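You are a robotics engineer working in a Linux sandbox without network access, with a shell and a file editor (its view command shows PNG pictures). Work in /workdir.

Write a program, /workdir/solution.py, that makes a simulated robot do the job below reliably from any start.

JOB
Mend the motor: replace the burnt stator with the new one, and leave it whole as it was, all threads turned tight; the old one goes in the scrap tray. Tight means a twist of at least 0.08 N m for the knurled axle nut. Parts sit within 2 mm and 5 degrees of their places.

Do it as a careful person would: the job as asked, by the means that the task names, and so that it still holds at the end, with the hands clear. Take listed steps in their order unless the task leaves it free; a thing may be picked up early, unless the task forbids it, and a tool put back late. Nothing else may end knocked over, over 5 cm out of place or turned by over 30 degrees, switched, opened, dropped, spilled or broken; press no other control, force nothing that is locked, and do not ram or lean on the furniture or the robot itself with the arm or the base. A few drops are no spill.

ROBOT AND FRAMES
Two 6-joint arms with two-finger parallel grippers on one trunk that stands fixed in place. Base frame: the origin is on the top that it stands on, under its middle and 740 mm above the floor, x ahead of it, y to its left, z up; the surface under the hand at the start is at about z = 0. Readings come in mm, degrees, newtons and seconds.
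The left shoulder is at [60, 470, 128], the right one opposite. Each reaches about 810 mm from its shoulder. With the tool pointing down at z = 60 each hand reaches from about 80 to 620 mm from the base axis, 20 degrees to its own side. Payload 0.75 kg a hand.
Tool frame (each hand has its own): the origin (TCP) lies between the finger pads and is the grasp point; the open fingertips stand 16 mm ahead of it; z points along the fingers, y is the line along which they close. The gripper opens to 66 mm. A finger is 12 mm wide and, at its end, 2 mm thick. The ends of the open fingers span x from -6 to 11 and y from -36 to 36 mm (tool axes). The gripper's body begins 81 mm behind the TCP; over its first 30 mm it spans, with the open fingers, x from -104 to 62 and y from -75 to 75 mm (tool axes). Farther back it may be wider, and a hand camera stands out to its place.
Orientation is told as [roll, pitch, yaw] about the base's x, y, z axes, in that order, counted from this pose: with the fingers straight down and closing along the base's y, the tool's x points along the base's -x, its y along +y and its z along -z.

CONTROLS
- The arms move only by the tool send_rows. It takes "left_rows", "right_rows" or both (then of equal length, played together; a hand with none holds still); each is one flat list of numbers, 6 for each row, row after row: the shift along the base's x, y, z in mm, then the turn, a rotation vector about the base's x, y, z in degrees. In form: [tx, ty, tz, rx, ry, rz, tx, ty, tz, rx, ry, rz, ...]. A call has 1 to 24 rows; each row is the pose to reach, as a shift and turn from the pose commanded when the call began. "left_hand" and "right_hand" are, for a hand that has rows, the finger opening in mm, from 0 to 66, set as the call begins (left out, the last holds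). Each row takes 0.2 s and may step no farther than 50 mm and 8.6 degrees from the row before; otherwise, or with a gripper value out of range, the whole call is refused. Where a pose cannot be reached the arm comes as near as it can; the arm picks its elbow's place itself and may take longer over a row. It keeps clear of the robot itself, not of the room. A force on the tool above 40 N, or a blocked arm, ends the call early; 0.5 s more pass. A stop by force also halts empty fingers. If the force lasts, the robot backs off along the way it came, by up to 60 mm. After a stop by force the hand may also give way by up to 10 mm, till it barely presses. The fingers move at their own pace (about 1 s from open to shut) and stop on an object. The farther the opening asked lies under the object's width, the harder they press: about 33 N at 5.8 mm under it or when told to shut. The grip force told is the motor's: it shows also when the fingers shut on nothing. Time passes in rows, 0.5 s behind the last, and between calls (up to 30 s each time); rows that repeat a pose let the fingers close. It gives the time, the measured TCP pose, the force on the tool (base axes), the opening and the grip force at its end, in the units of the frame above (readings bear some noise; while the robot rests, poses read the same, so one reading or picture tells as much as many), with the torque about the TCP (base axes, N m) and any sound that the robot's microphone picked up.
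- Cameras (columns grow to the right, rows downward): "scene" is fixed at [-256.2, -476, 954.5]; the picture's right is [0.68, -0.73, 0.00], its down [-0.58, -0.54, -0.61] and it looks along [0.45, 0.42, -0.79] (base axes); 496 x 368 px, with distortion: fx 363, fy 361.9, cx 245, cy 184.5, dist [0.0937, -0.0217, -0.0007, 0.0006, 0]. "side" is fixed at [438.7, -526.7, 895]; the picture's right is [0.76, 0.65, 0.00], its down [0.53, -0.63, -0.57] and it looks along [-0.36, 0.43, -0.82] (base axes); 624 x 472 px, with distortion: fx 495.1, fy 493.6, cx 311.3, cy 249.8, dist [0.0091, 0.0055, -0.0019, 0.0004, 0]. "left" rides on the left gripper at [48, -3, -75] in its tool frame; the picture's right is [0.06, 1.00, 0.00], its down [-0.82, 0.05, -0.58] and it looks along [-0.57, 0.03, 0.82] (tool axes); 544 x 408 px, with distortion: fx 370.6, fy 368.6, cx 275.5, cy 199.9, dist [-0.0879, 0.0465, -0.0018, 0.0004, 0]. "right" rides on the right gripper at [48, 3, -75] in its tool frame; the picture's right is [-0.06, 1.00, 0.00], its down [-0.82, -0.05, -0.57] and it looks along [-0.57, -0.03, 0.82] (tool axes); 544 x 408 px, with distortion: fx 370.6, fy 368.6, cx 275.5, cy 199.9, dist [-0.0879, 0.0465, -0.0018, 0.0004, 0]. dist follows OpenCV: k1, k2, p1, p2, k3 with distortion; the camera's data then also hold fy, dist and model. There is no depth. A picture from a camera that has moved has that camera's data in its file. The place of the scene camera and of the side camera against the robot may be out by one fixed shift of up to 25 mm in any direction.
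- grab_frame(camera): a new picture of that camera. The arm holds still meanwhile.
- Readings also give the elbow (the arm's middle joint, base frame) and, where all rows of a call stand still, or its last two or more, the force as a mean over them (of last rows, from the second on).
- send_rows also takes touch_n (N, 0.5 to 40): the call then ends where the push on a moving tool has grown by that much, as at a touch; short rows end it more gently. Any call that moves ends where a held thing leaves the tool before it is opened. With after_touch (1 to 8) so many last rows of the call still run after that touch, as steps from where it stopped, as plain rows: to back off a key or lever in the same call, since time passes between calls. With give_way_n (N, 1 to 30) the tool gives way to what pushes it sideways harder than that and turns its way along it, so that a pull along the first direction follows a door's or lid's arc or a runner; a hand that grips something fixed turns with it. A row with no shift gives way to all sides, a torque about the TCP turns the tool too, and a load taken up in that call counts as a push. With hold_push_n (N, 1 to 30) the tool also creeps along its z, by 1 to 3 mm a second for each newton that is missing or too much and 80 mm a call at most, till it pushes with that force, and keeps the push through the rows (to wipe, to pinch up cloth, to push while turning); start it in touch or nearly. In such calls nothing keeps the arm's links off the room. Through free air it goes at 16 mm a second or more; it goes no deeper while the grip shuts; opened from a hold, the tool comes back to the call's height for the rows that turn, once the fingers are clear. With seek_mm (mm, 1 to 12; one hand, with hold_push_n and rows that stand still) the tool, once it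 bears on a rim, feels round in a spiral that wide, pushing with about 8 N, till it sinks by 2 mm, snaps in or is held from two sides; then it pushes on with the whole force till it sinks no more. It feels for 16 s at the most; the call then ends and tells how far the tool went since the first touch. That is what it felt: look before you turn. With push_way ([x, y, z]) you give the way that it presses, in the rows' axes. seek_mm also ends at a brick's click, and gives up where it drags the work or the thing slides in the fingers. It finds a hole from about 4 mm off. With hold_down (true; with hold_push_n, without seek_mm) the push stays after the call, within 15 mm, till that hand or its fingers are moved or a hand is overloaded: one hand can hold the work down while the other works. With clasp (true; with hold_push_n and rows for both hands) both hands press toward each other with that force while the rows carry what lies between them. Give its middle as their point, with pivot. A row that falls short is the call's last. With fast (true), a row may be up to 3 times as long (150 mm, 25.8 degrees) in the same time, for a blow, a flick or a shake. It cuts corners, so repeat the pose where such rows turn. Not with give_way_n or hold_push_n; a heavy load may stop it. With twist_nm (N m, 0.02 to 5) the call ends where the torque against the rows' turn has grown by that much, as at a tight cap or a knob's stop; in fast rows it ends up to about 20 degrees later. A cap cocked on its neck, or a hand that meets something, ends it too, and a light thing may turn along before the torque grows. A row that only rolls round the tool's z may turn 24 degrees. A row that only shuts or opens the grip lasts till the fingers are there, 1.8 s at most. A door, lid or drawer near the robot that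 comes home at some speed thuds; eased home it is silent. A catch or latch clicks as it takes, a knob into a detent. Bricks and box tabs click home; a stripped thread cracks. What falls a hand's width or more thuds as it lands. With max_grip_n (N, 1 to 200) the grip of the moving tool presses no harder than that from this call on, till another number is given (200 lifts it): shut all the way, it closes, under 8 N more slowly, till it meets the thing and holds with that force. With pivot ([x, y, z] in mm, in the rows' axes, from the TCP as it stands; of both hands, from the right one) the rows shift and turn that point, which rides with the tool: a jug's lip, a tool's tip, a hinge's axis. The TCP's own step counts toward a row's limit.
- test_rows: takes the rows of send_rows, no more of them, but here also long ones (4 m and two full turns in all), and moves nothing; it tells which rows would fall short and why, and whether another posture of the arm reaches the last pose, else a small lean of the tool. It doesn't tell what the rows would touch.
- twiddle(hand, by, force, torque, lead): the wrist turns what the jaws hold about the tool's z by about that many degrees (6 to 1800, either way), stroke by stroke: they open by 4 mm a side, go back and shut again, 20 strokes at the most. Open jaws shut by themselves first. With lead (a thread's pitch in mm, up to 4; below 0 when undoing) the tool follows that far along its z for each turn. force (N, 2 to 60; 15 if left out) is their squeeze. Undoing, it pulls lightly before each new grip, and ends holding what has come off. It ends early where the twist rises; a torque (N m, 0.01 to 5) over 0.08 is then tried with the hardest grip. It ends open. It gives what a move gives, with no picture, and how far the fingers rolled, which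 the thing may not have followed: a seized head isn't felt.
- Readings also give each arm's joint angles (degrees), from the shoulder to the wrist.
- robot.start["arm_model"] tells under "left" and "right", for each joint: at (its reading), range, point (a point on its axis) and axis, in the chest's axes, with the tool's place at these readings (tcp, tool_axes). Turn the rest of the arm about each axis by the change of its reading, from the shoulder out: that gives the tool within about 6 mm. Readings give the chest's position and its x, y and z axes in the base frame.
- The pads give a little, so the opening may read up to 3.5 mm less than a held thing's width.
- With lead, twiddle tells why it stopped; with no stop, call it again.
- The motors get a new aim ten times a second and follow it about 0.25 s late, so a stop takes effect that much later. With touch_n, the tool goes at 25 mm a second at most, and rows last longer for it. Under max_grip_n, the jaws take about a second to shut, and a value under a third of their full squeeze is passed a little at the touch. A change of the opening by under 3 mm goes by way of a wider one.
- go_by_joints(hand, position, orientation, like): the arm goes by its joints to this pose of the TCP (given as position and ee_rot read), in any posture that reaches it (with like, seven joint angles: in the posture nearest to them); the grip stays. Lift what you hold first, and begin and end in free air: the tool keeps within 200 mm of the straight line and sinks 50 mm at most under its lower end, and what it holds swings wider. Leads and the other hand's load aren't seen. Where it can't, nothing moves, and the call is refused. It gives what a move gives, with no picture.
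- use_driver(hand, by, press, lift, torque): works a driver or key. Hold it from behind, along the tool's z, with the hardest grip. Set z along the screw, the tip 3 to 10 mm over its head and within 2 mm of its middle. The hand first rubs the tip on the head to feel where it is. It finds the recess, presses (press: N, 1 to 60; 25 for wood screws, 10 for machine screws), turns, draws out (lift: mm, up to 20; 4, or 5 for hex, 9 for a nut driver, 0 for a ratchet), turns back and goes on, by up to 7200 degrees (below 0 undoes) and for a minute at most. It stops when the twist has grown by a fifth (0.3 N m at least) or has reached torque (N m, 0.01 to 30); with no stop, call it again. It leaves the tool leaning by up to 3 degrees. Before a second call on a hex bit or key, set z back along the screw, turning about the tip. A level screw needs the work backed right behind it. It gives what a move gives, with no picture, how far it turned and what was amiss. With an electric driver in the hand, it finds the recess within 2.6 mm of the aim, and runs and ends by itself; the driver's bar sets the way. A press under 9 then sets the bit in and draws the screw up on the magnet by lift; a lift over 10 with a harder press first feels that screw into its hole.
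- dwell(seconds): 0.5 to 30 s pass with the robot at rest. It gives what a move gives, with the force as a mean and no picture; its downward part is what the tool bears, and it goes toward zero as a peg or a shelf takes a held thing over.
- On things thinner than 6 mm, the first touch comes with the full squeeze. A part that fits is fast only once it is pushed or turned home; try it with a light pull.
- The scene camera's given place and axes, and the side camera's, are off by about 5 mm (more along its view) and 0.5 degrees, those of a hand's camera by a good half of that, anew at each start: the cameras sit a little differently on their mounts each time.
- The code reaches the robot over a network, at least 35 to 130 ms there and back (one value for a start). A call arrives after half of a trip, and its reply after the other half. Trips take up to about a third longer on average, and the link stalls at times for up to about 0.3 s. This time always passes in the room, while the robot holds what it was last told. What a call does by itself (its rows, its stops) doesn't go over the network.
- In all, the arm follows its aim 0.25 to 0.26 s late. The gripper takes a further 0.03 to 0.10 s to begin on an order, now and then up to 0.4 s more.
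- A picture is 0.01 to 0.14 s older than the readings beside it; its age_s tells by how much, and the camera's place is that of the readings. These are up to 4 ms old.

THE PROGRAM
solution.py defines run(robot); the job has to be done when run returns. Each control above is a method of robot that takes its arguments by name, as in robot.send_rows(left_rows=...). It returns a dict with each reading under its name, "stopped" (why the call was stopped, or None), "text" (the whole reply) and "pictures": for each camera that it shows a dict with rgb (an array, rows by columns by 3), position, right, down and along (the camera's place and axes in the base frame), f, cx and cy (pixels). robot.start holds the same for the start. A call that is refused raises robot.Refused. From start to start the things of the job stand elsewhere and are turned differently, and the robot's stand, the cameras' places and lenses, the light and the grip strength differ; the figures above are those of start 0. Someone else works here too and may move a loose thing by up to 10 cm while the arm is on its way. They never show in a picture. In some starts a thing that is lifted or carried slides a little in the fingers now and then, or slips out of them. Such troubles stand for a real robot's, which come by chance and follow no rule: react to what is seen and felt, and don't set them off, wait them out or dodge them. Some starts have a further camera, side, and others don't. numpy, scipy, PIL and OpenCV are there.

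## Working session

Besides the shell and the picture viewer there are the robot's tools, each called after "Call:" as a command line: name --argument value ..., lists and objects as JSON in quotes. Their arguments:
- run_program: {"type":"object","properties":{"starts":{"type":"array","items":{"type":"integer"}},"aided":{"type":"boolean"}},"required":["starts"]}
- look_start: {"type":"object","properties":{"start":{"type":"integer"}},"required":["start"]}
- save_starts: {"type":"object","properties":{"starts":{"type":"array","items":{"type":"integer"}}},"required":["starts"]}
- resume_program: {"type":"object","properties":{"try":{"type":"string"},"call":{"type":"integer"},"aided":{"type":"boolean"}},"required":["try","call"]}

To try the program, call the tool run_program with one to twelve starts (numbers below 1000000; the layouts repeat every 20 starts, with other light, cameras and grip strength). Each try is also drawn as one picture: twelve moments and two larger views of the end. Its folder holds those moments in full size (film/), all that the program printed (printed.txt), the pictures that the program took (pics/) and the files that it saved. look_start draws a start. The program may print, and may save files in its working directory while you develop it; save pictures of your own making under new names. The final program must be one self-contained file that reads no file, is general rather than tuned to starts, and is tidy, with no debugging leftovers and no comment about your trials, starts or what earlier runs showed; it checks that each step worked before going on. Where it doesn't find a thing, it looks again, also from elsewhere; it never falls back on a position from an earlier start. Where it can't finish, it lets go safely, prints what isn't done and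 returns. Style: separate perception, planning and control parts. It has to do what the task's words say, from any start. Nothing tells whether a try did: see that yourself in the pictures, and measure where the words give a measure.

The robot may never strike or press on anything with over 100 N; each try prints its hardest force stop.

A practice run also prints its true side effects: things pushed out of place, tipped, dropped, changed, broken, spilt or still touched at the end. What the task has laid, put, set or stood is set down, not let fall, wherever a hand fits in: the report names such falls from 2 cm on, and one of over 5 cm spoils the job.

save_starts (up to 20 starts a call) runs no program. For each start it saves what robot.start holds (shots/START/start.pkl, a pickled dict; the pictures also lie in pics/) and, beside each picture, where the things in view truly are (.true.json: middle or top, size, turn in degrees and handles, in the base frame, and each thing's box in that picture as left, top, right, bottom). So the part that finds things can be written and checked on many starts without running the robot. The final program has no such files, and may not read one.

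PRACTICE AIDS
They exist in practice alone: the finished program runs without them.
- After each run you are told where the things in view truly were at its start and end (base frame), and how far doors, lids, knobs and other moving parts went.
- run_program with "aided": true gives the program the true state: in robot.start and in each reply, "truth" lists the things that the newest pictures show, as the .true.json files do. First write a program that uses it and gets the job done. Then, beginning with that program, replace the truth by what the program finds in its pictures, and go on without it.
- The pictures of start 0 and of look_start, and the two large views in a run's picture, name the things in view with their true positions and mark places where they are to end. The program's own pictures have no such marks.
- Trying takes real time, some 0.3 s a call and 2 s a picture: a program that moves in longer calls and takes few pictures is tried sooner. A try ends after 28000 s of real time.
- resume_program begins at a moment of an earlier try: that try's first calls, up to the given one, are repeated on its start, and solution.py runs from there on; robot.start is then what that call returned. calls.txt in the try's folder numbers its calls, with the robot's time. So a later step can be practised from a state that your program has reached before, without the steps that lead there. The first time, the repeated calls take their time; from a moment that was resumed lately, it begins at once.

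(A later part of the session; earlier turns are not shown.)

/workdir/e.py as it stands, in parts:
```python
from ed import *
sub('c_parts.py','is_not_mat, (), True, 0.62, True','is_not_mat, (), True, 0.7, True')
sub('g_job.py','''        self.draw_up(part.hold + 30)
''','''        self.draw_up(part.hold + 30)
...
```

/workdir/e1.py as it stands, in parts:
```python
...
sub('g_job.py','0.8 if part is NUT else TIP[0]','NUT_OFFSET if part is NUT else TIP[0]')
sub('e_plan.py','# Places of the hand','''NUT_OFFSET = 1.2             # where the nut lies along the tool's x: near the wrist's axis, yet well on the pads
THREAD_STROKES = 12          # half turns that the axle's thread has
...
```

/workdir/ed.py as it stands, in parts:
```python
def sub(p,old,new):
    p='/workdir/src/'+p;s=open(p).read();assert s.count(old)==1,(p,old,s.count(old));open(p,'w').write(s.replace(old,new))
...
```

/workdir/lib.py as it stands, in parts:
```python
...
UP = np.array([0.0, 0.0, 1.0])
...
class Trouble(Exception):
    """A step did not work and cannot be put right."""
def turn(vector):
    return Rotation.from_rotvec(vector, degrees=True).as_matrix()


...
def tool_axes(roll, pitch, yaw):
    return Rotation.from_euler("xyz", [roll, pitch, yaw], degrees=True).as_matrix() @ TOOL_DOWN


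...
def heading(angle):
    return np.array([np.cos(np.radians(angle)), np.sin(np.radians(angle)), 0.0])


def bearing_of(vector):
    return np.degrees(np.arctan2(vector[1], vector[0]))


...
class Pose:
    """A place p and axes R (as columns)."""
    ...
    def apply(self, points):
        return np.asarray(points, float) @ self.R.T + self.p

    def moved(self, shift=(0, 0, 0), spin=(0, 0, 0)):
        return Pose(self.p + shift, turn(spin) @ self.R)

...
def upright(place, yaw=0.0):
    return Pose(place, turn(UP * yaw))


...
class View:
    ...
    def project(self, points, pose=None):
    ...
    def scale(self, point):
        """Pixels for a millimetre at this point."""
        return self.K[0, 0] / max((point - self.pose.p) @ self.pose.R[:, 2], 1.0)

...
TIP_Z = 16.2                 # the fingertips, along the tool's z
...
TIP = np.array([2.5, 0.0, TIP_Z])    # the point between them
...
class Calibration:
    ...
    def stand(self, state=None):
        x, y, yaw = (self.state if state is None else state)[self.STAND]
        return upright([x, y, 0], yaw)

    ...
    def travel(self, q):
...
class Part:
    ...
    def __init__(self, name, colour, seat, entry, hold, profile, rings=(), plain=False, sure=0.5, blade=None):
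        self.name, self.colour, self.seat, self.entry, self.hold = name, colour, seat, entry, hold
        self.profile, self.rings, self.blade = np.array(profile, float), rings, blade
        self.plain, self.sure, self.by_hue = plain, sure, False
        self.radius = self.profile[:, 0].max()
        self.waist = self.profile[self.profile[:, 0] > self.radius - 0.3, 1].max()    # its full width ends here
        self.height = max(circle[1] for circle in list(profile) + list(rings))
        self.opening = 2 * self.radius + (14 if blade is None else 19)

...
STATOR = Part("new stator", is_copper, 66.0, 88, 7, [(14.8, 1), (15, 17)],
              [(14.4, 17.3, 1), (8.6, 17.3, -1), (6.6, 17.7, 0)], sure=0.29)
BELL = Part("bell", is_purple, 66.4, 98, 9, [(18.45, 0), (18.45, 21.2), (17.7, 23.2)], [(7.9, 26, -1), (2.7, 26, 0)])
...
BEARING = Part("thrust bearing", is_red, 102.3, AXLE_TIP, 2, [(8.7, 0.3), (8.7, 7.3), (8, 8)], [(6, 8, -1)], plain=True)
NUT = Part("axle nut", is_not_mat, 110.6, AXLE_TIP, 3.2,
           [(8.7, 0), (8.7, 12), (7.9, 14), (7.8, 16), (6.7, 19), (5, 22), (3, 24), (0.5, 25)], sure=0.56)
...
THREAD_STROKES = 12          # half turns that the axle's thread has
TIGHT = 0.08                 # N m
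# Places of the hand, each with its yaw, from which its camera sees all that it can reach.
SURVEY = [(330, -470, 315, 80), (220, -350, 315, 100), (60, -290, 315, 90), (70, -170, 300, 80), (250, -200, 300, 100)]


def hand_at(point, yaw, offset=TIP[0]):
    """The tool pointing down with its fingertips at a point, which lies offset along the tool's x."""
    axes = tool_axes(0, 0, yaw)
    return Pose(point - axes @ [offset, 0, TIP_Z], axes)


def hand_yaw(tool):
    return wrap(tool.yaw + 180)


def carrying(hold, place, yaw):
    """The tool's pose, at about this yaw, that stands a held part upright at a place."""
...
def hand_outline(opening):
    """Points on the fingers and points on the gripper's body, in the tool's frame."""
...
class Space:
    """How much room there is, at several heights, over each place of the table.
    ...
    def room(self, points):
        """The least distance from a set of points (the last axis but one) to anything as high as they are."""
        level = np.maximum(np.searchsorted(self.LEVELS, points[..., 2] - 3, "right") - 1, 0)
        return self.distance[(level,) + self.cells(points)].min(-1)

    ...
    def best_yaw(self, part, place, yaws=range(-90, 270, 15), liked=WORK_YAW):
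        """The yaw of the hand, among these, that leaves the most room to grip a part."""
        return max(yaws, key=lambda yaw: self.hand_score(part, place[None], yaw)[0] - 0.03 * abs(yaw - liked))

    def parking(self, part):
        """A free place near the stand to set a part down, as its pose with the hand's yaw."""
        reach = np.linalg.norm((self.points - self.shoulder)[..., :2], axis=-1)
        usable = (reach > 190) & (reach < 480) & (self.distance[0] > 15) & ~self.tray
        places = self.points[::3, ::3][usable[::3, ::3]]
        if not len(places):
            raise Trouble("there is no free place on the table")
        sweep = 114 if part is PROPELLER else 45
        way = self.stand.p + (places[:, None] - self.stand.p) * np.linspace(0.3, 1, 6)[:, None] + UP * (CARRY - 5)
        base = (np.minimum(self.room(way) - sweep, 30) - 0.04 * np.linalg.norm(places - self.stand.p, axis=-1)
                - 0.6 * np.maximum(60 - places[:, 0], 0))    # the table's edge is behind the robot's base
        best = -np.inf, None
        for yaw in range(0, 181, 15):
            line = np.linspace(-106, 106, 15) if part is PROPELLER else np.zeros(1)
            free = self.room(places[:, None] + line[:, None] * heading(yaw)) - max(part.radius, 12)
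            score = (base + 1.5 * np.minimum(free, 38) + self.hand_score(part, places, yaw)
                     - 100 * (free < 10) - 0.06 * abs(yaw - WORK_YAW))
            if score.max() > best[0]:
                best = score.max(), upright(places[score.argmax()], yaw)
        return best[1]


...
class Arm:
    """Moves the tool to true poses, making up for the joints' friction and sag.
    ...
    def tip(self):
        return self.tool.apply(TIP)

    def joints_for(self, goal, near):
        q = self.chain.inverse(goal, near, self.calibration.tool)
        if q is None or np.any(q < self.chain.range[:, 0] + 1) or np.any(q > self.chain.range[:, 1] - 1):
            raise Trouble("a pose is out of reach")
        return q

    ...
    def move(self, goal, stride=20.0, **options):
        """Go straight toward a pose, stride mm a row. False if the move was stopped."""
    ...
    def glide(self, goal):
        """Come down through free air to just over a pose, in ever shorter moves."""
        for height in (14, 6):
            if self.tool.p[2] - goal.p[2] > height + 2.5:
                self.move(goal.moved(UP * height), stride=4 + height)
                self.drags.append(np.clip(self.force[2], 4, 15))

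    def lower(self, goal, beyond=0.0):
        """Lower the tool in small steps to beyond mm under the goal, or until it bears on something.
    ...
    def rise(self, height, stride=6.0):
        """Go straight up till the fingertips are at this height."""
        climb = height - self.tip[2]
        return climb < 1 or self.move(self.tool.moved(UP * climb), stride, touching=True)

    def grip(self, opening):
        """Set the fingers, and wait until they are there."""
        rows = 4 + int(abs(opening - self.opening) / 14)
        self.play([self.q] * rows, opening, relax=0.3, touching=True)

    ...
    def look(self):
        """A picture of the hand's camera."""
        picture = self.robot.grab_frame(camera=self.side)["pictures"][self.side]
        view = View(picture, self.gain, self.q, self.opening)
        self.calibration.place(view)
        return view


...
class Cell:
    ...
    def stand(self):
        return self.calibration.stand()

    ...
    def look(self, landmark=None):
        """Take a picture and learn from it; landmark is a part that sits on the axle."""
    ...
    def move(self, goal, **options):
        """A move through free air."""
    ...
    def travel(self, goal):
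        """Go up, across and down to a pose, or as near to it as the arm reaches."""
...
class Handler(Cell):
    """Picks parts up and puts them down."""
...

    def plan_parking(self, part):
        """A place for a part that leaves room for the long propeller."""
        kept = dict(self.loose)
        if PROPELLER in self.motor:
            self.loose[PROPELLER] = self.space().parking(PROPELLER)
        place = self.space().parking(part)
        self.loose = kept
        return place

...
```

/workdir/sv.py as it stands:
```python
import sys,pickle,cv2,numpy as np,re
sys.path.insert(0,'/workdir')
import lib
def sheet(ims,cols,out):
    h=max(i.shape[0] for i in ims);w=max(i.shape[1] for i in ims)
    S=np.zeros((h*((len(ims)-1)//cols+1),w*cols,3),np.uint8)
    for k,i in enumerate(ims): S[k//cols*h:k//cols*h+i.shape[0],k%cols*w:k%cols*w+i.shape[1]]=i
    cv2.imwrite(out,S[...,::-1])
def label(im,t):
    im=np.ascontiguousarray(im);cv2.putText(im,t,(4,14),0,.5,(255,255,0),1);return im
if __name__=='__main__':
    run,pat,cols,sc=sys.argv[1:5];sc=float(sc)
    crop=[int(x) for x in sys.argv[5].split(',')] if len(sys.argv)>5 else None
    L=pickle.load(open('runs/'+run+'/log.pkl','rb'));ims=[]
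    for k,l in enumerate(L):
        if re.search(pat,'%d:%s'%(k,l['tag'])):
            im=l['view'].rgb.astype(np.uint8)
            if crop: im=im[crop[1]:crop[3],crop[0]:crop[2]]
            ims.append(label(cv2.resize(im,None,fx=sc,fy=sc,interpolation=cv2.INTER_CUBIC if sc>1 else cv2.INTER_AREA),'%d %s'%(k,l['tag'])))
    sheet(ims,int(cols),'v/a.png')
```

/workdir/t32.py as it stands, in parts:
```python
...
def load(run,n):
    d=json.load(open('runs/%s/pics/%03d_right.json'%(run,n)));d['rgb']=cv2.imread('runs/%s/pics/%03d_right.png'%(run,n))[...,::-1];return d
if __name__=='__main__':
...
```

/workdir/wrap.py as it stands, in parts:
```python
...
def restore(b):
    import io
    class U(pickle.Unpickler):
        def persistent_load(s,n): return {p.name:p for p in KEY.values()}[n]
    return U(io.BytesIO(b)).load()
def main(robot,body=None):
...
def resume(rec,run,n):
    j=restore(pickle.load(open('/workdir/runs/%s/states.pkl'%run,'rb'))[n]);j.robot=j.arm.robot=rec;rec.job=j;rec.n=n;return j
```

View /workdir/v/a.png

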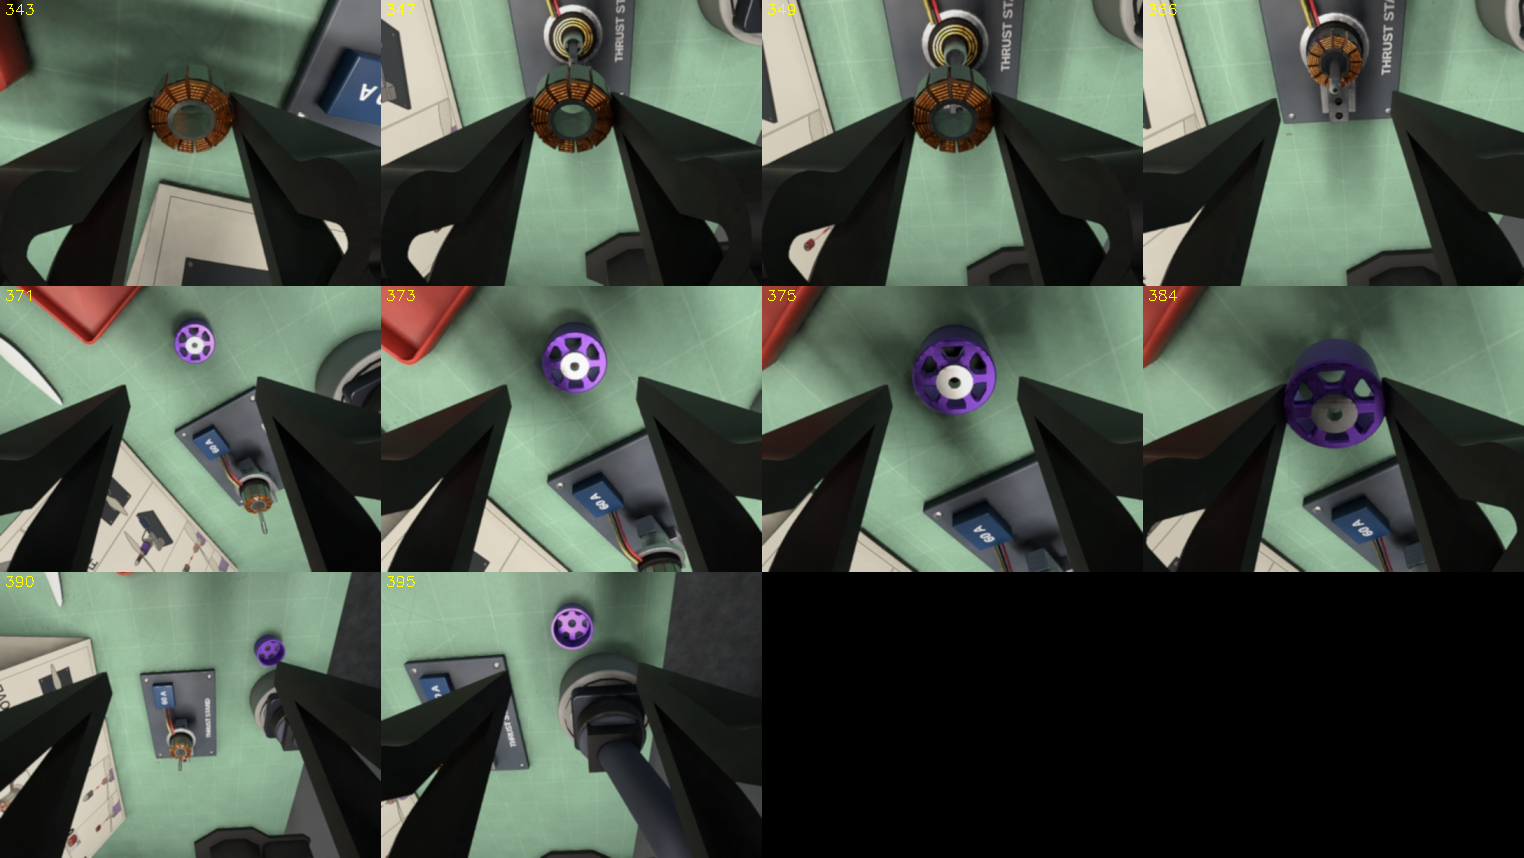

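```bash
cd /workdir; grep -H "^nut\|twist on" runs/02[0-9]*/printed.txt | awk -F'printed.txt:' '{printf "%s %s\n",$1,$2}' | grep -v "0\.0[0-3] N m" | cut -c1-150 | tail -70; cat runs/032_start109/printed.txt; tail -80 runs/032_start109/calls.txt | tr '\n' ';' | sed 's/ s send_rows//g'
```

```text
runs/025_start54/ twist on the axle nut: 0.19 N m
runs/026_start60/ twist on the axle nut: 0.20 N m
runs/026_start60/ nut {'centre': [108.0, -20.0, 124.0], 'yaw': -13.0, 'tilt': 0}
runs/026_start61/ twist on the axle nut: 0.17 N m
runs/026_start61/ nut {'centre': [108.0, -20.0, 124.0], 'yaw': -101.0, 'tilt': 0}
runs/026_start62/ twist on the axle nut: 0.09 N m
runs/026_start62/ twist on the axle nut: 0.10 N m
runs/026_start62/ nut {'centre': [108.0, 30.0, 124.0], 'yaw': -33.0, 'tilt': 0}
runs/026_start63/ twist on the axle nut: 0.05 N m
runs/026_start63/ twist on the axle nut: 0.20 N m
runs/026_start63/ nut {'centre': [158.0, 30.0, 124.0], 'yaw': -14.0, 'tilt': 0}
runs/026_start64/ twist on the axle nut: 0.17 N m
runs/026_start64/ nut {'centre': [158.0, 30.0, 124.0], 'yaw': -14.0, 'tilt': 0}
runs/026_start65/ twist on the axle nut: 0.17 N m
runs/026_start65/ nut {'centre': [158.0, 30.0, 124.0], 'yaw': -32.0, 'tilt': 0}
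runs/026_start66/ twist on the axle nut: 0.05 N m
runs/026_start66/ twist on the axle nut: 0.16 N m
runs/026_start66/ nut {'centre': [158.0, -20.0, 124.0], 'yaw': 3.0, 'tilt': 0}
runs/026_start67/ twist on the axle nut: 0.18 N m
runs/026_start67/ nut {'centre': [158.0, -20.0, 124.0], 'yaw': -14.0, 'tilt': 0}
runs/026_start68/ twist on the axle nut: 0.17 N m
runs/026_start68/ nut {'centre': [158.0, 30.0, 124.0], 'yaw': -16.0, 'tilt': 0}
runs/026_start69/ twist on the axle nut: 0.12 N m
runs/026_start69/ nut {'centre': [158.0, 30.0, 124.0], 'yaw': -14.0, 'tilt': 0}
runs/026_start70/ twist on the axle nut: 0.20 N m
runs/026_start70/ nut {'centre': [158.0, 30.0, 124.0], 'yaw': -10.0, 'tilt': 0}
runs/026_start76/ twist on the axle nut: 0.14 N m
runs/026_start76/ nut {'centre': [108.0, 30.0, 124.0], 'yaw': -47.0, 'tilt': 0}
runs/027_start71/ twist on the axle nut: 0.15 N m
runs/027_start72/ twist on the axle nut: 0.19 N m
runs/027_start73/ twist on the axle nut: 0.14 N m
runs/027_start75/ twist on the axle nut: 0.21 N m
runs/027_start77/ twist on the axle nut: 0.19 N m
runs/027_start78/ twist on the axle nut: 0.14 N m
runs/027_start79/ twist on the axle nut: 0.16 N m
runs/027_start80/ twist on the axle nut: 0.16 N m
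runs/027_start81/ twist on the axle nut: 0.12 N m
runs/027_start82/ twist on the axle nut: 0.14 N m
runs/027_start83/ twist on the axle nut: 0.15 N m
runs/028_start74/ twist on the axle nut: 0.04 N m
runs/028_start74/ twist on the axle nut: 0.17 N m
runs/028_start74/ nut {'centre': [158.0, 30.0, 124.0], 'yaw': -12.0, 'tilt': 0}
runs/028_start78/ nut {'centre': [58.0, -219.0, 12.0], 'yaw': -171.0, 'tilt': 0}
runs/028_start81/ twist on the axle nut: 0.10 N m
runs/028_start81/ twist on the axle nut: 0.13 N m
runs/028_start81/ nut {'centre': [108.0, -20.0, 124.0], 'yaw': -31.0, 'tilt': 0}
runs/028_start82/ twist on the axle nut: 0.16 N m
runs/028_start82/ nut {'centre': [108.0, 30.0, 124.0], 'yaw': -15.0, 'tilt': 0}
runs/029_start84/ nut {'centre': [74.0, -262.0, 12.0], 'yaw': -15.0, 'tilt': 0}
runs/029_start85/ twist on the axle nut: 0.17 N m
runs/029_start85/ nut {'centre': [158.0, 30.0, 124.0], 'yaw': -13.0, 'tilt': 0}
runs/029_start86/ twist on the axle nut: 0.13 N m
runs/029_start86/ nut {'centre': [158.0, -20.0, 124.0], 'yaw': -32.0, 'tilt': 0}
runs/029_start87/ twist on the axle nut: 0.16 N m
runs/029_start87/ nut {'centre': [158.0, -20.0, 124.0], 'yaw': -14.0, 'tilt': 0}
runs/029_start88/ twist on the axle nut: 0.17 N m
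runs/029_start88/ nut {'centre': [158.0, 30.0, 124.0], 'yaw': -18.0, 'tilt': 0}
runs/029_start89/ twist on the axle nut: 0.16 N m
runs/029_start89/ nut {'centre': [158.0, 30.0, 124.0], 'yaw': -54.0, 'tilt': 0}
runs/029_start90/ twist on the axle nut: 0.15 N m
runs/029_start90/ nut {'centre': [158.0, 30.0, 124.0], 'yaw': -14.0, 'tilt': 0}
runs/029_start91/ twist on the axle nut: 0.16 N m
runs/029_start91/ nut {'centre': [108.0, -20.0, 124.0], 'yaw': -13.0, 'tilt': 0}
runs/029_start92/ nut {'centre': [158.0, 30.0, 124.0], 'yaw': -90.0, 'tilt': 0}
runs/029_start93/ twist on the axle nut: 0.10 N m
runs/029_start93/ nut {'centre': [158.0, 30.0, 124.0], 'yaw': -31.0, 'tilt': 0}
runs/029_start94/ twist on the axle nut: 0.14 N m
runs/029_start94/ nut {'centre': [158.0, 30.0, 124.0], 'yaw': -49.0, 'tilt': 0}
runs/029_start98/ twist on the axle nut: 0.10 N m
runs/029_start98/ nut {'centre': [158.0, 30.0, 124.0], 'yaw': -33.0, 'tilt': 0}
twist on the axle nut: 0.12 N m
522 634.6;523 635.4;524 636.1;525 636.9;526 637.9;527 639.6;528 642.5;529 643.9;530 646.3;531 647.0;532 648.8;533 651.2;534 652.5;535 655.3;536 656.1;537 657.8;538 659.2;539 660.6;540 661.9;541 663.3;542 664.6;543 667.4;544 668.2;545 670.0;546 671.1;547 672.5;548 673.9;549 675.3;550 676.7;551 679.5;552 680.2;553 681.0;554 681.8;555 682.5;556 684.3;557 685.5;558 686.8;559 688.2;560 689.5;561 690.9;562 693.7;563 694.5;564 696.2;565 697.7;566 699.1;567 700.4;568 701.8;569 703.1;570 705.5;571 706.3;572 707.0;573 708.8;574 710.0;575 711.4;576 712.7;577 714.1;578 715.4;579 717.8;580 718.6;581 719.3;582 720.2;583 721.0;584 721.7;585 722.5;586 724.3;587 725.0;588 725.8;589 726.8;590 727.5;591 728.3;592 729.0;593 729.8;594 730.6;595 731.3;596 732.1;597 733.0;598 733.7;599 735.3;600 737.6;601 739.4;
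```

```bash
cd /workdir; ls runs/032_start105/pics | grep png | tr '\n' ' ' | sed 's/_right.png//g'; echo; grep -H "looking for" runs/0[12]*/printed.txt | sed 's/printed.txt://; s/ is not in the fingers; looking for it//' ; grep -H "^  !" runs/02[3-9]*/printed.txt | sed 's/printed.txt://' | cut -c1-210 | tail -40
```

```text
000_left.png 000 000_scene.png 000_side.png 005 008 012 015 019 022 026 031 033 038 043 046 138 142 163 167 170 180 186 188 195 199 202 213 219 221 227 232 234 249 254 256 264 268 270 280 285 287 295 299 302 316 318 320 327 334 337 339 341 348 354 356 378 383 385 387 395 403 406 408 410 417 422 424 448 453 455 457 466 471 474 491 496 498 500 507 511 513 532 538 540 542 550 554 556 568 572 
runs/025_start47/the bell
runs/025_start47/the bell
runs/025_start47/the bell
runs/025_start47/the bell
runs/025_start49/the axle nut
runs/025_start54/the axle nut
runs/027_start78/the burnt stator
runs/027_start82/the new stator
runs/028_start74/the bell
runs/028_start81/the bell
runs/029_start84/the new stator is not on its seat; looking for it
runs/029_start90/the bell
runs/029_start93/the thrust bearing
runs/024_start45/  ! 580 711.8 screw_on/around_nut/settle  None stops so far: 1, the hardest at 43 N
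runs/024_start45/  ! 581 713.8 screw_on/grip_nut/grip  None stops so far: 1, the hardest at 43 N
runs/024_start45/  ! 582 715.1 screw_on/roll  None stops so far: 1, the hardest at 43 N
runs/024_start45/  ! 583 716.5 screw_on/roll  None stops so far: 1, the hardest at 43 N
runs/024_start45/  ! 584 717.8 screw_on/roll  None stops so far: 1, the hardest at 43 N
runs/024_start45/  ! 585 719.3 screw_on/roll  None stops so far: 1, the hardest at 43 N
runs/024_start45/  ! 586 720.7 screw_on/around_nut/grip  None stops so far: 1, the hardest at 43 N
runs/024_start45/  ! 587 723.5 screw_on/around_nut/roll  None stops so far: 1, the hardest at 43 N
runs/024_start45/  ! 588 724.2 screw_on/around_nut/settle  None stops so far: 1, the hardest at 43 N
runs/024_start45/  ! 589 726.4 screw_on/grip_nut/grip  None stops so far: 1, the hardest at 43 N
runs/024_start45/  ! 590 727.6 screw_on/roll  None stops so far: 1, the hardest at 43 N
runs/024_start45/  ! 591 728.8 screw_on/roll  None stops so far: 1, the hardest at 43 N
runs/024_start45/  ! 592 730.4 screw_on/roll  None stops so far: 1, the hardest at 43 N
runs/024_start45/  ! 593 731.7 screw_on/roll  None stops so far: 1, the hardest at 43 N
runs/024_start45/  ! 594 733.9 screw_on/around_nut/grip  None stops so far: 1, the hardest at 43 N
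runs/024_start45/  ! 595 736.7 screw_on/around_nut/roll  None stops so far: 1, the hardest at 43 N
runs/024_start45/  ! 596 737.5 screw_on/around_nut/settle  None stops so far: 1, the hardest at 43 N
runs/024_start45/  ! 597 738.3 screw_on/around_nut/settle  None stops so far: 1, the hardest at 43 N
runs/024_start45/  ! 598 740.5 screw_on/grip_nut/grip  None stops so far: 1, the hardest at 43 N
runs/024_start45/  ! 599 741.6 screw_on/roll  None stops so far: 1, the hardest at 43 N
runs/024_start45/  ! 600 743.0 screw_on/roll  None stops so far: 1, the hardest at 43 N
runs/024_start45/  ! 601 744.4 screw_on/tighten/around_nut/grip  None stops so far: 1, the hardest at 43 N
runs/024_start45/  ! 602 745.9 screw_on/tighten/around_nut/roll  None stops so far: 1, the hardest at 43 N
runs/024_start45/  ! 603 746.6 screw_on/tighten/around_nut/settle  None stops so far: 1, the hardest at 43 N
runs/024_start45/  ! 604 747.5 screw_on/tighten/around_nut/settle  None stops so far: 1, the hardest at 43 N
runs/024_start45/  ! 605 749.6 screw_on/tighten/grip_nut/grip  None stops so far: 1, the hardest at 43 N
runs/024_start45/  ! 606 750.4 screw_on/tighten/roll  None stops so far: 1, the hardest at 43 N
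runs/024_start45/  ! 607 751.2 screw_on/tighten/roll  None stops so far: 1, the hardest at 43 N
runs/024_start45/  ! 608 752.0 screw_on/tighten/roll  None stops so far: 1, the hardest at 43 N
runs/024_start45/  ! 609 752.8 screw_on/tighten/roll  None stops so far: 1, the hardest at 43 N
runs/024_start45/  ! 610 753.5 screw_on/tighten/roll  None stops so far: 1, the hardest at 43 N
runs/024_start45/  ! 611 755.5 withdraw/grip  None stops so far: 1, the hardest at 43 N
runs/024_start45/  ! 612 757.9 withdraw/rise/move  None stops so far: 1, the hardest at 43 N
runs/024_start45/  ! 613 759.9 withdraw/move/move  None stops so far: 1, the hardest at 43 N
runs/025_start49/  ! 76 103 persist/unscrew/rise/move  stopped in row 1 (right hand): the held thing left the tool; the commanded pose is now the measured one
runs/025_start54/  ! 161 223 persist/unscrew/roll  stopped in row 8 (right hand): the held thing left the tool; the commanded pose is now the measured one
runs/025_start56/  ! 50 68 persist/unscrew/rise/move  stopped in row 1 (right hand): the held thing left the tool; the commanded pose is now the measured one
runs/028_start74/  ! 220 296 take_off/draw_up/rise/move bell stopped in row 17 (right hand): the held thing left the tool; the commanded pose is now the measured one
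runs/028_start81/  ! 211 279 take_off/draw_up/rise/move bell stopped in row 13 (right hand): the force on the tool passed its limit at 42 N (the readings are from after th
runs/029_start93/  ! 153 227 take_off/draw_up/rise/move thrust stopped in row 8 (right hand): the held thing left the tool; the commanded pose is now the measured one
```

```bash
cd /workdir; python3 - <<'E'
import cv2,numpy as np
from sv import sheet,label
ns=[46,138,142,163,316,318,320,327,334,337,339,341,383,385,387,395,403,406,408,410]
ims=[label(cv2.resize(cv2.imread('runs/032_start105/pics/%03d_right.png'%n)[...,::-1],None,fx=.5,fy=.5,interpolation=cv2.INTER_AREA),str(n)) for n in ns]
sheet(ims,5,'v/a.png')
E
```

```text
(no output)
```

View /workdir/v/a.png

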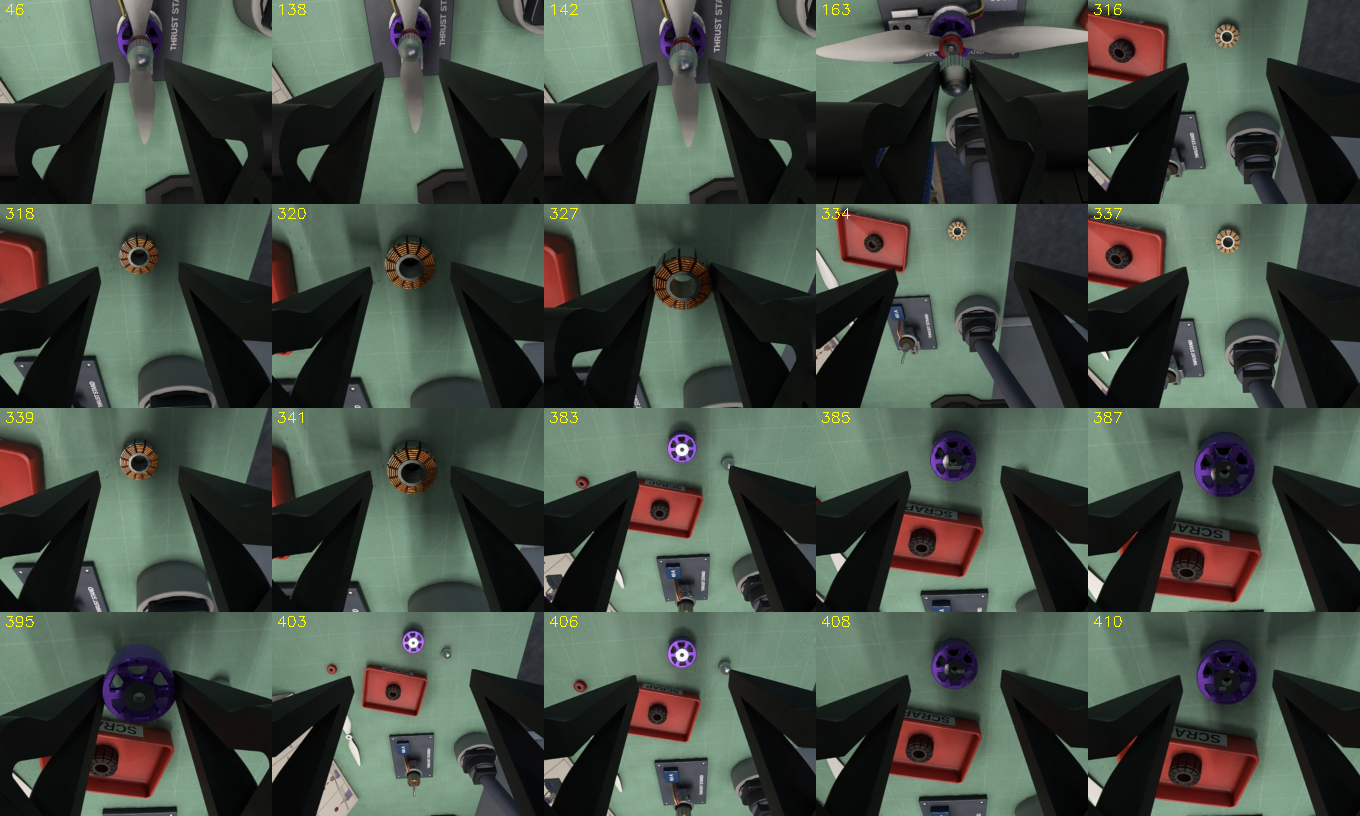

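```bash
cd /workdir; cat drop_exp.py; cat ed.py; cat sv.py; grep -v lower runs/029_start85/steps.txt | cut -c1-60; python3 - <<'E'
import pickle,numpy as np
from lib import *
s=pickle.load(open('shots/0/start.pkl','rb'))
print(s['arm_model']['right']['range'])
E
```

```text
import sys; sys.path.insert(0,'/workdir')
import wrap as W,numpy as np
from lib import *
def body(rec):
    j=Job(rec);j.clear_other_arm();j.survey();arm=j.arm
    rng=np.random.default_rng(int(abs(j.stand.p[0]*1000)))
    def where(part):
        for v in j.sweep(arm.tip):
            t=W.tp(rec,part)
            if t: return t
    def shots(part,t):
        p=np.array(t['centre'])*[1,1,0]+(j.stand.p-rec.axle)
        if np.linalg.norm(p-arm.shoulder)>560 or t['centre'][2]>50 or t['centre'][2]<0: return
        arm.grip(part.opening+6)
        for h,b,y in ((165,25,90),(90,10,60),(60,5,120)):
            if h<120 and np.linalg.norm(p-j.stand.p)<140: h+=60
            j.travel(hand_at(p+UP*h-heading(y)*b,y));j.look()
    for part in (NUT,BEARING,PROPELLER,BELL,BURNT,STATOR):
        try:
            if part is STATOR: j.pick_up(part)
            elif part is NUT: j.unscrew()
            else: j.take_off(part)
            mode=rng.choice(['axle','carry']) if part is not STATOR else 'carry'
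            if mode=='axle':
                j.move(arm.tool.moved(heading(rng.uniform(0,360))*rng.uniform(2,6)));j.held=None;arm.grip(part.opening)
            else:
                pl=j.space().parking(part);j.travel(hand_at(pl.p+UP*165+[0,50,0],90));j.held=None
                arm.move(hand_at(pl.p+UP*165-[0,50,0],90),stride=25,opening=part.opening)
            t=where(part);print(part.name,mode,t and (t['centre'],t['tilt'],t['yaw']))
            if t and t['centre'][2]>60:
                j.motor.append(part);j.remove(part)
            elif t: shots(part,t)
        except Trouble as e: print(part.name,e);j.held=None
def run(robot): W.main(robot,body)
def sub(p,old,new):
    p='/workdir/src/'+p;s=open(p).read();assert s.count(old)==1,(p,old,s.count(old));open(p,'w').write(s.replace(old,new))
def between(p,a,b,new):
    p='/workdir/src/'+p;s=open(p).read();assert s.count(a)==1,(a,s.count(a));i=s.index(a);j=s.index(b,i+1) if b else len(s);open(p,'w').write(s[:i]+new+s[j:])
import sys,pickle,cv2,numpy as np,re
sys.path.insert(0,'/workdir')
import lib
def sheet(ims,cols,out):
    h=max(i.shape[0] for i in ims);w=max(i.shape[1] for i in ims)
    S=np.zeros((h*((len(ims)-1)//cols+1),w*cols,3),np.uint8)
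    for k,i in enumerate(ims): S[k//cols*h:k//cols*h+i.shape[0],k%cols*w:k%cols*w+i.shape[1]]=i
    cv2.imwrite(out,S[...,::-1])
def label(im,t):
    im=np.ascontiguousarray(im);cv2.putText(im,t,(4,14),0,.5,(255,255,0),1);return im
if __name__=='__main__':
    run,pat,cols,sc=sys.argv[1:5];sc=float(sc)
    crop=[int(x) for x in sys.argv[5].split(',')] if len(sys.argv)>5 else None
    L=pickle.load(open('runs/'+run+'/log.pkl','rb'));ims=[]
    for k,l in enumerate(L):
        if re.search(pat,'%d:%s'%(k,l['tag'])):
            im=l['view'].rgb.astype(np.uint8)
            if crop: im=im[crop[1]:crop[3],crop[0]:crop[2]]
            ims.append(label(cv2.resize(im,None,fx=sc,fy=sc,interpolation=cv2.INTER_CUBIC if sc>1 else cv2.INTER_AREA),'%d %s'%(k,l['tag'])))
    sheet(ims,int(cols),'v/a.png')
survey  n37 t45
unscrew  n124 t181 hold [ 1.5  0.1 20.5] lean 2.6 err [ 0.4 
park  n138 t196
take_off thrust bearing n151 t211 hold [ 3.  -0.1 18.1] lean
park  n167 t228
take_off propeller n182 t247 hold [ 1.7 -0.2 21.1] lean 0.1 
park  n199 t263
take_off bell n214 t282 hold [ 3.1 -0.1 23.2] lean 0.8 err [
park  n229 t298
take_off burnt stator n243 t318 hold [ 0.8 -0.2 20.6] lean 0
scrap  n258 t335
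pick_up new stator n274 t352 hold [ 2.5 -0.1 20.4] lean 0.7 
put_on  n294 t371 hold [ 2.8 -0.1 19.9] lean 0.3 err [-0.1 -
pick_up bell n313 t392 hold [ 3.  -0.1 23.7] lean 0.3 err [0
put_on  n336 t413 hold [ 3.3 -0.2 23.4] lean 0.6 err [-0.5 -
pick_up propeller n355 t435 hold [ 2.  -0.1 20.7] lean 0.2 e
put_on  n381 t457 hold [ 1.9 -0.1 21.1] lean 0.3 err [-0.3  
pick_up thrust bearing n401 t479 hold [ 1.9 -0.1 17.4] lean 
put_on  n423 t499 hold [ 2.2 -0.1 17.2] lean 0.4 err [-0.5  
pick_up axle nut n442 t520 hold [-0.7 -0.1 17.4] lean 1.1 er
put_on  n455 t533 hold [-0.2 -0.1 16.8] lean 1.3 err [-0.4  
screw_on  n555 t685
[[-175.0, 175.0], [-104.0, 70.0], [0.0, 0.0], [2.0, 178.0], [-175.0, 175.0], [-105.0, 126.0], [-175.0, 175.0]]
```

```bash
cd /workdir; python3 - <<'E'
import pickle,numpy as np
from lib import *
s=pickle.load(open('shots/0/start.pkl','rb'))
class R: start=s
a=Arm(R,'right')
PAD=TIP-[0,0,3.5]
def leaning(p,yaw,lean):
    A=tool_axes(0,lean,yaw);return Pose(p-A@PAD,A)
np.set_printoptions(precision=0,suppress=True,linewidth=200)
for r in (200,250,300,350,400,450):
  for rel in (0,45,90,135,180):
    p=a.shoulder+heading(60)*r+UP*10
    q=a.q
    try:
        for yy in np.linspace(0,60+rel,8): q=a.joints_for(leaning(p+UP*50,yy,0),q)
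        out=[]
        for end in (37,-45):
            qq=q
            for l in np.linspace(0,end,6): qq=a.joints_for(leaning(p,60+rel,l),qq)
            out.append(qq)
        print(r,rel,*out)
    except Trouble: print(r,rel,'X',len(out))
E
```

```text
200 0 X 1
200 45 [ 77.  11. 130. -17.  74. -18.] [  12.   -9.  163.   65.   51. -147.]
200 90 [ 93.   2. 144. -35.  62. -32.] [  23.    7.  142.   38.   67. -153.]
200 135 [100. -14. 163. -58.  45. -48.] [  41.   16.  127.   18.   80. -164.]
200 180 X 2
250 0 [ 60.  21. 113.   0.  83.  -0.] [ 60. -16. 171.   0. -19.  -0.]
250 45 [ 75.  18. 119. -18.  77. -21.] [  24.   -3.  156.   73.   47. -143.]
250 90 [ 87.   8. 135. -37.  62. -37.] [  29.   12.  133.   41.   68. -148.]
250 135 [ 90.  -7. 155. -64.  41. -52.] [  44.   22.  116.   20.   84. -161.]
250 180 X 2
300 0 [ 60.  28. 100.   0.  89.  -0.] [ 60.  -7. 162.   0. -20.  -0.]
300 45 [ 73.  24. 107. -19.  82. -24.] [  32.    3.  148.   76.   44. -138.]
300 90 [ 83.  14. 125. -38.  63. -42.] [  34.   18.  124.   43.   69. -143.]
300 135 [ 84.   0. 146. -65.  38. -57.] [  45.   29.  104.   21.   89. -158.]
300 180 X 2
350 0 [60. 36. 86. -0. 95. -0.] [ 60.   1. 152.   0. -17.  -0.]
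350 45 [ 72.  31.  94. -19.  87. -27.] [  37.    9.  139.   76.   42. -132.]
350 90 [ 80.  20. 114. -38.  66. -47.] [  37.   23.  113.   43.   71. -138.]
350 135 [ 80.   7. 137. -64.  37. -63.] [  47.   36.   90.   22.   94. -154.]
350 180 X 2
400 0 [ 60.  45.  68.  -0. 104.  -0.] [ 60.   7. 142.   0. -14.  -0.]
400 45 [ 71.  40.  79. -20.  93. -30.] [  40.   15.  129.   74.   41. -126.]
400 90 [ 78.  27. 103. -38.  69. -52.] [  40.   30.  101.   44.   74. -133.]
400 135 [ 77.  13. 126. -61.  37. -70.] [  48.   44.   74.   23.  101. -151.]
400 180 X 2
450 0 [ 60.  58.  43.  -0. 116.  -0.] [ 60.  13. 131.   0.  -9.  -0.]
450 45 [ 70.  49.  60. -21. 101. -34.] [  43.   21.  118.   71.   41. -118.]
450 90 [ 76.  34.  89. -37.  73. -57.] [  42.   37.   88.   43.   77. -127.]
450 135 [ 74.  20. 115. -56.  39. -77.] [  49.   55.   53.   25.  110. -145.]
450 180 X 2
```

```bash
cd /workdir; python3 - <<'E'
from ed import *
sub('e_plan.py','''def hand_at(point, yaw, offset=TIP[0]):
    """The tool pointing down with its fingertips at a point, which lies offset along the tool's x."""
    axes = tool_axes(0, 0, yaw)
    return Pose(point - axes @ [offset, 0, TIP_Z], axes)
''','''def hand_at(point, yaw, offset=TIP[0]):
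    """The tool pointing down with its fingertips at a point, which lies offset along the tool's x."""
    axes = tool_axes(0, 0, yaw)
    return Pose(point - axes @ [offset, 0, TIP_Z], axes)


def leaning(point, yaw, lean):
    """The tool with the ends of its pads around a point, leaning toward its yaw by an angle."""
    axes = tool_axes(0, lean, yaw)
    return Pose(point - axes @ (TIP - [0, 0, 3.5]), axes)
''')
sub('e_plan.py','''TIGHT = 0.08                 # N m
''','''TIGHT = 0.08                 # N m
LEANS = (37.0, -45.0)        # how far the hand can lean either way with its fingertips at the table
''')
sub('e_plan.py','''    def parking(self, part):
        """A free place near the stand to set a part down, as its pose with the hand's yaw."""
        reach = np.linalg.norm((self.points - self.shoulder)[..., :2], axis=-1)
        usable = (reach > 190) & (reach < 480) & (self.distance[0] > 15) & ~self.tray
        places = self.points[::3, ::3][usable[::3, ::3]]
        if not len(places):
            raise Trouble("there is no free place on the table")
        sweep''','''    def free_places(self, nearest, farthest):
        """Bare places within these distances from the shoulder."""
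        reach = np.linalg.norm((self.points - self.shoulder)[..., :2], axis=-1)
        usable = (reach > nearest) & (reach < farthest) & (self.distance[0] > 15) & ~self.tray
        if not usable[::3, ::3].any():
            raise Trouble("there is no free place on the table")
        return self.points[::3, ::3][usable[::3, ::3]]

    def tipping_place(self, near):
        """A place with room for the hand to lean both ways, across the arm, as a pose with the hand's yaw."""
        outline = np.concatenate([leaning(UP * 8, 0, lean).apply(points)
                                  for lean in LEANS for points in hand_outline(66)])
        poses = [upright(place, bearing_of(place - self.shoulder) + across)
                 for place in self.free_places(230, 430) for across in (-90, -60, 60, 90)]
        return max(poses, key=lambda pose: min(self.room(pose.apply(outline)), 35)
                   - 0.6 * max(120 - pose.p[0], 0) - 0.01 * np.linalg.norm(pose.p - near))

    def parking(self, part):
        """A free place near the stand to set a part down, as its pose with the hand's yaw."""
        places = self.free_places(190, 480)
        sweep''')
sub('g_job.py','''    def plan_parking(self, part):''','''    def shift(self, part, start, goal):
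        """Grip a fallen part with the hand at one pose, and let it go with the hand at another."""
        arm = self.arm
        for pose, opening in ((start, 0), (goal, part.opening)):
            self.travel(pose.moved(UP * 35))
            arm.glide(pose)
            arm.lower(pose, beyond=12 * (pose is goal))
            arm.grip(opening)
            arm.rise(arm.tip[2] + 40)

    def tip_over(self, part):
        """Take a fallen part to an open place, and give it a quarter turn toward upright there."""
        pose, space = self.loose[part], self.space(part)
        middle, top = pose.apply(UP * part.middle), pose.R[:, 2]
        yaws = [bearing_of(top) + k * 180 for k in (-1, 0, 1)] if pose.lean > 45 else range(-90, 270, 15)
        yaw = space.best_yaw(part, middle * [1, 1, 0], yaws)
        place = space.tipping_place(middle)
        first, second = LEANS if top @ heading(yaw) > -0.5 else LEANS[::-1]
        there = place.p + UP * middle[2]
        self.arm.grip(part.opening)
        self.shift(part, leaning(middle, yaw, 0), leaning(there, place.yaw, 0))
        self.shift(part, leaning(there, place.yaw, first), leaning(place.p + UP * part.radius, place.yaw, second))
        self.move(leaning(place.p + UP * 70, place.yaw, 0))
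        return place.p

    def plan_parking(self, part):''')
sub('c_parts.py','''        self.height = max(''','''        self.middle = 0.55 * self.waist
        self.height = max(''')
E
sh build.sh
cat > tip_exp.py <<'E'
import sys; sys.path.insert(0,'/workdir')
import wrap as W,numpy as np
from lib import *
def body(rec):
    j=W.resume(rec,'029_start85',258);arm=j.arm
    rec.axle=np.array([158,30,0.])
    def shots(part,p):
        arm.grip(66)
        for h,b,y in ((230,30,90),(165,25,45),(90,10,135),(70,8,90)):
            j.travel(hand_at(p*[1,1,0]+UP*h-heading(y)*b,y));j.look()
        t=W.tp(rec,part);print(part.name,t);return t
    for part in (BELL,STATOR,NUT,BEARING):
        pose=j.loose[part]
        for k in range(4 if part in (BELL,STATOR) else 2):
            try:
                j.loose[part]=pose
                j.yaw_used=None
                p=j.tip_over(part)
                t=shots(part,p)
                c=np.array(t['centre'])+(j.stand.p-rec.axle)
                yaw=j.last_yaw
                if t['tilt']<20: pose=upright(c*[1,1,0])
                elif t['tilt']>160: pose=Pose(c+UP*part.height/2,turn([180,0,0]))
                else:
                    top=heading(yaw)*j.last_sign*(-1 if pose.R[2,2]>.5 else 1)
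                    R=turn(np.cross(UP,top)*90);pose=Pose(c-top*part.height/2,R)
                    if part is not NUT and part is not BEARING and k==0:   # go on to inverted
                        pose=Pose(c+top*part.height/2,turn(np.cross(UP,-top)*90))
                j.loose[part]=pose
            except Trouble as e: print(part.name,e)
o=Space.tipping_place
def tp(s,near):
    p=o(s,near);J[0].last_yaw=p.yaw;print('place',p.p,round(p.yaw));return p
Space.tipping_place=tp
J=[]
osh=Handler.shift
def sh(s,part,a,b):
    s.last_sign=1 if (-a.R[:,2])@heading(hand_yaw(a))>0 else -1
    osh(s,part,a,b)
Handler.shift=sh
ot=Handler.tip_over
def to(s,part): J[:]=[s];return ot(s,part)
Handler.tip_over=to
def run(robot): W.main(robot,body)
E
python3 - <<'E'
import pickle,sys
sys.path.insert(0,'/workdir')
import wrap as W
j=W.restore(pickle.load(open('/workdir/runs/029_start85/states.pkl','rb'))[258])
import time;t=time.time()
p=j.space(W.BELL).tipping_place(j.loose[W.BELL].p);print(p.p,p.yaw,time.time()-t,{k.name:v.p for k,v in j.loose.items()},j.tray.p)
E
cp tip_exp.py solution.py
```

```text
[ 417. -363.    0.] 76.69370335254624 0.7317798137664795 {'new stator': array([  40.2, -194.2,   -0. ]), 'axle nut': array([  84.5, -254.1,    0. ]), 'thrust bearing': array([ 300. , -236.8,    0. ]), 'propeller': array([309. , -66.5,  -0. ]), 'bell': array([ 146.6, -282.2,    0. ])} [ 188.  -181.4    0. ]
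```

Call:
resume_program --try "029_start85" --call 258 --aided true

```text
start 85: the program ran to its end; ended at 1236 s after 654 calls; force stops 0; side effects: none; picture: runs/033_start85/film.png
truly, at the start (base frame, mm): new stator middle [40.0, -192.0, 10.0], turned -11.0 degrees; purple motor bell middle [158.0, 30.0, 80.0], turned -90.0 degrees; long white propeller middle [158.0, 30.0, 98.0], turned -90.0 degrees; red thrust bearing middle [158.0, 30.0, 107.0], turned -90.0 degrees; knurled axle nut middle [158.0, 30.0, 124.0], turned -90.0 degrees; scrap tray top [188.0, -180.0, 4.0], turned -15.0 degrees; duct tape middle [533.0, 460.0, 24.0], turned -60.0 degrees; scrap tray middle [188.0, -180.0, 12.0], turned -15.0 degrees
truly, at the end (base frame, mm): new stator middle [427.0, -343.0, 10.0], turned -6.0 degrees; purple motor bell middle [452.0, -371.0, 13.0], turned -144.0 degrees; long white propeller middle [310.0, -65.0, 5.0], turned -90.0 degrees; red thrust bearing middle [345.0, -343.0, 4.0], turned -96.0 degrees; knurled axle nut middle [239.0, -327.0, 9.0], turned -113.0 degrees; burnt stator middle [189.0, -181.0, 14.0], turned -90.0 degrees; scrap tray top [189.0, -178.0, 4.0], turned -15.0 degrees; ruler middle [563.0, -380.0, 2.0], turned -84.0 degrees; scrap tray middle [189.0, -178.0, 12.0], turned -15.0 degrees; duct tape middle [533.0, 460.0, 24.0], turned -60.0 degrees; leaflet middle [474.0, 34.0, 133.0], turned -83.0 degrees
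place [ 417. -363.    0.] 77
bell {'name': 'purple motor bell', 'centre': [418.0, -365.0, 19.0], 'size': [38.0, 38.0, 26.0], 'yaw': -12.0, 'tilt': 90, 'foot_top_z': [0.0, 38.0]}
place [ 462. -363.    0.] -45
bell {'name': 'purple motor bell', 'centre': [463.0, -362.0, 13.0], 'size': [38.0, 38.0, 26.0], 'yaw': -52.0, 'tilt': 180, 'foot_top_z': [0.0, 26.0]}
place [ 435. -318.    0.] -38
bell {'name': 'purple motor bell', 'centre': [433.0, -317.0, 19.0], 'size': [38.0, 38.0, 26.0], 'yaw': -128.0, 'tilt': 90, 'foot_top_z': [-8.0, 45.0]}
place [ 453. -372.    0.] 74
bell {'name': 'purple motor bell', 'centre': [452.0, -371.0, 13.0], 'size': [38.0, 38.0, 26.0], 'yaw': -144.0, 'tilt': 0, 'foot_top_z': [0.0, 26.0]}
place [ 417. -336.    0.] -39
new stator {'name': 'new stator', 'centre': [417.0, -334.0, 15.0], 'size': [31.0, 31.0, 19.0], 'yaw': -129.0, 'tilt': 90, 'foot_top_z': [-2.0, 33.0]}
place [ 417. -327.    0.] -38
new stator {'name': 'new stator', 'centre': [416.0, -326.0, 10.0], 'size': [31.0, 31.0, 19.0], 'yaw': 58.0, 'tilt': 180, 'foot_top_z': [0.0, 19.0]}
place [ 408. -327.    0.] -38
new stator {'name': 'new stator', 'centre': [404.0, -328.0, 15.0], 'size': [31.0, 31.0, 19.0], 'yaw': -127.0, 'tilt': 90, 'foot_top_z': [-6.0, 37.0]}
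place [ 426. -345.    0.] -41
new stator {'name': 'new stator', 'centre': [427.0, -343.0, 10.0], 'size': [31.0, 31.0, 19.0], 'yaw': -6.0, 'tilt': 0, 'foot_top_z': [0.0, 19.0]}
place [ 345. -345.    0.] 84
axle nut {'name': 'knurled axle nut', 'centre': [28.0, -297.0, 12.0], 'size': [18.0, 18.0, 24.0], 'yaw': -12.0, 'tilt': 0, 'foot_top_z': [0.0, 24.0]}
place [ 246. -327.    0.] -22
axle nut {'name': 'knurled axle nut', 'centre': [239.0, -327.0, 9.0], 'size': [18.0, 18.0, 24.0], 'yaw': -113.0, 'tilt': 90, 'foot_top_z': [-2.0, 19.0]}
place [ 345. -345.    0.] 84
thrust bearing {'name': 'red thrust bearing', 'centre': [349.0, -344.0, 9.0], 'size': [18.0, 18.0, 8.0], 'yaw': 174.0, 'tilt': 90, 'foot_top_z': [-2.0, 21.0]}
place [ 345. -345.    0.] 84
thrust bearing {'name': 'red thrust bearing', 'centre': [345.0, -343.0, 4.0], 'size': [18.0, 18.0, 8.0], 'yaw': -96.0, 'tilt': 0, 'foot_top_z': [0.0, 8.0]}
nut {'centre': [239.0, -327.0, 9.0], 'yaw': -113.0, 'tilt': 90}
END n912 t1236 pics 49 cpu 24
```

```bash
cd /workdir; python3 - <<'E'
import pickle,cv2,numpy as np,sys
import wrap as W
from lib import *
from sv import sheet,label
L=pickle.load(open('runs/033_start85/log.pkl','rb'))
parts=[BELL]*4+[STATOR]*4+[NUT]*2+[BEARING]*2
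ims=[]
for k,part in enumerate(parts):
    for l in L[4*k:4*k+4]:
        class r: truth=l['truth']
        t=W.tp(r,part);v=l['view']
        if t is None: ims.append(np.zeros((160,160,3),np.uint8));continue
        c=np.array(t['centre'])+(l['stand'].p-[158,30,0]);u=v.project(c);s=v.scale(c)*32
        M=np.array([[80/s,0,80-u[0]*80/s],[0,80/s,80-u[1]*80/s]])
        ims.append(label(cv2.warpAffine(v.rgb,M,(160,160),flags=cv2.INTER_CUBIC),str(t['tilt'])))
sheet(ims,8,'v/a.png')
E
```

```text
(no output)
```

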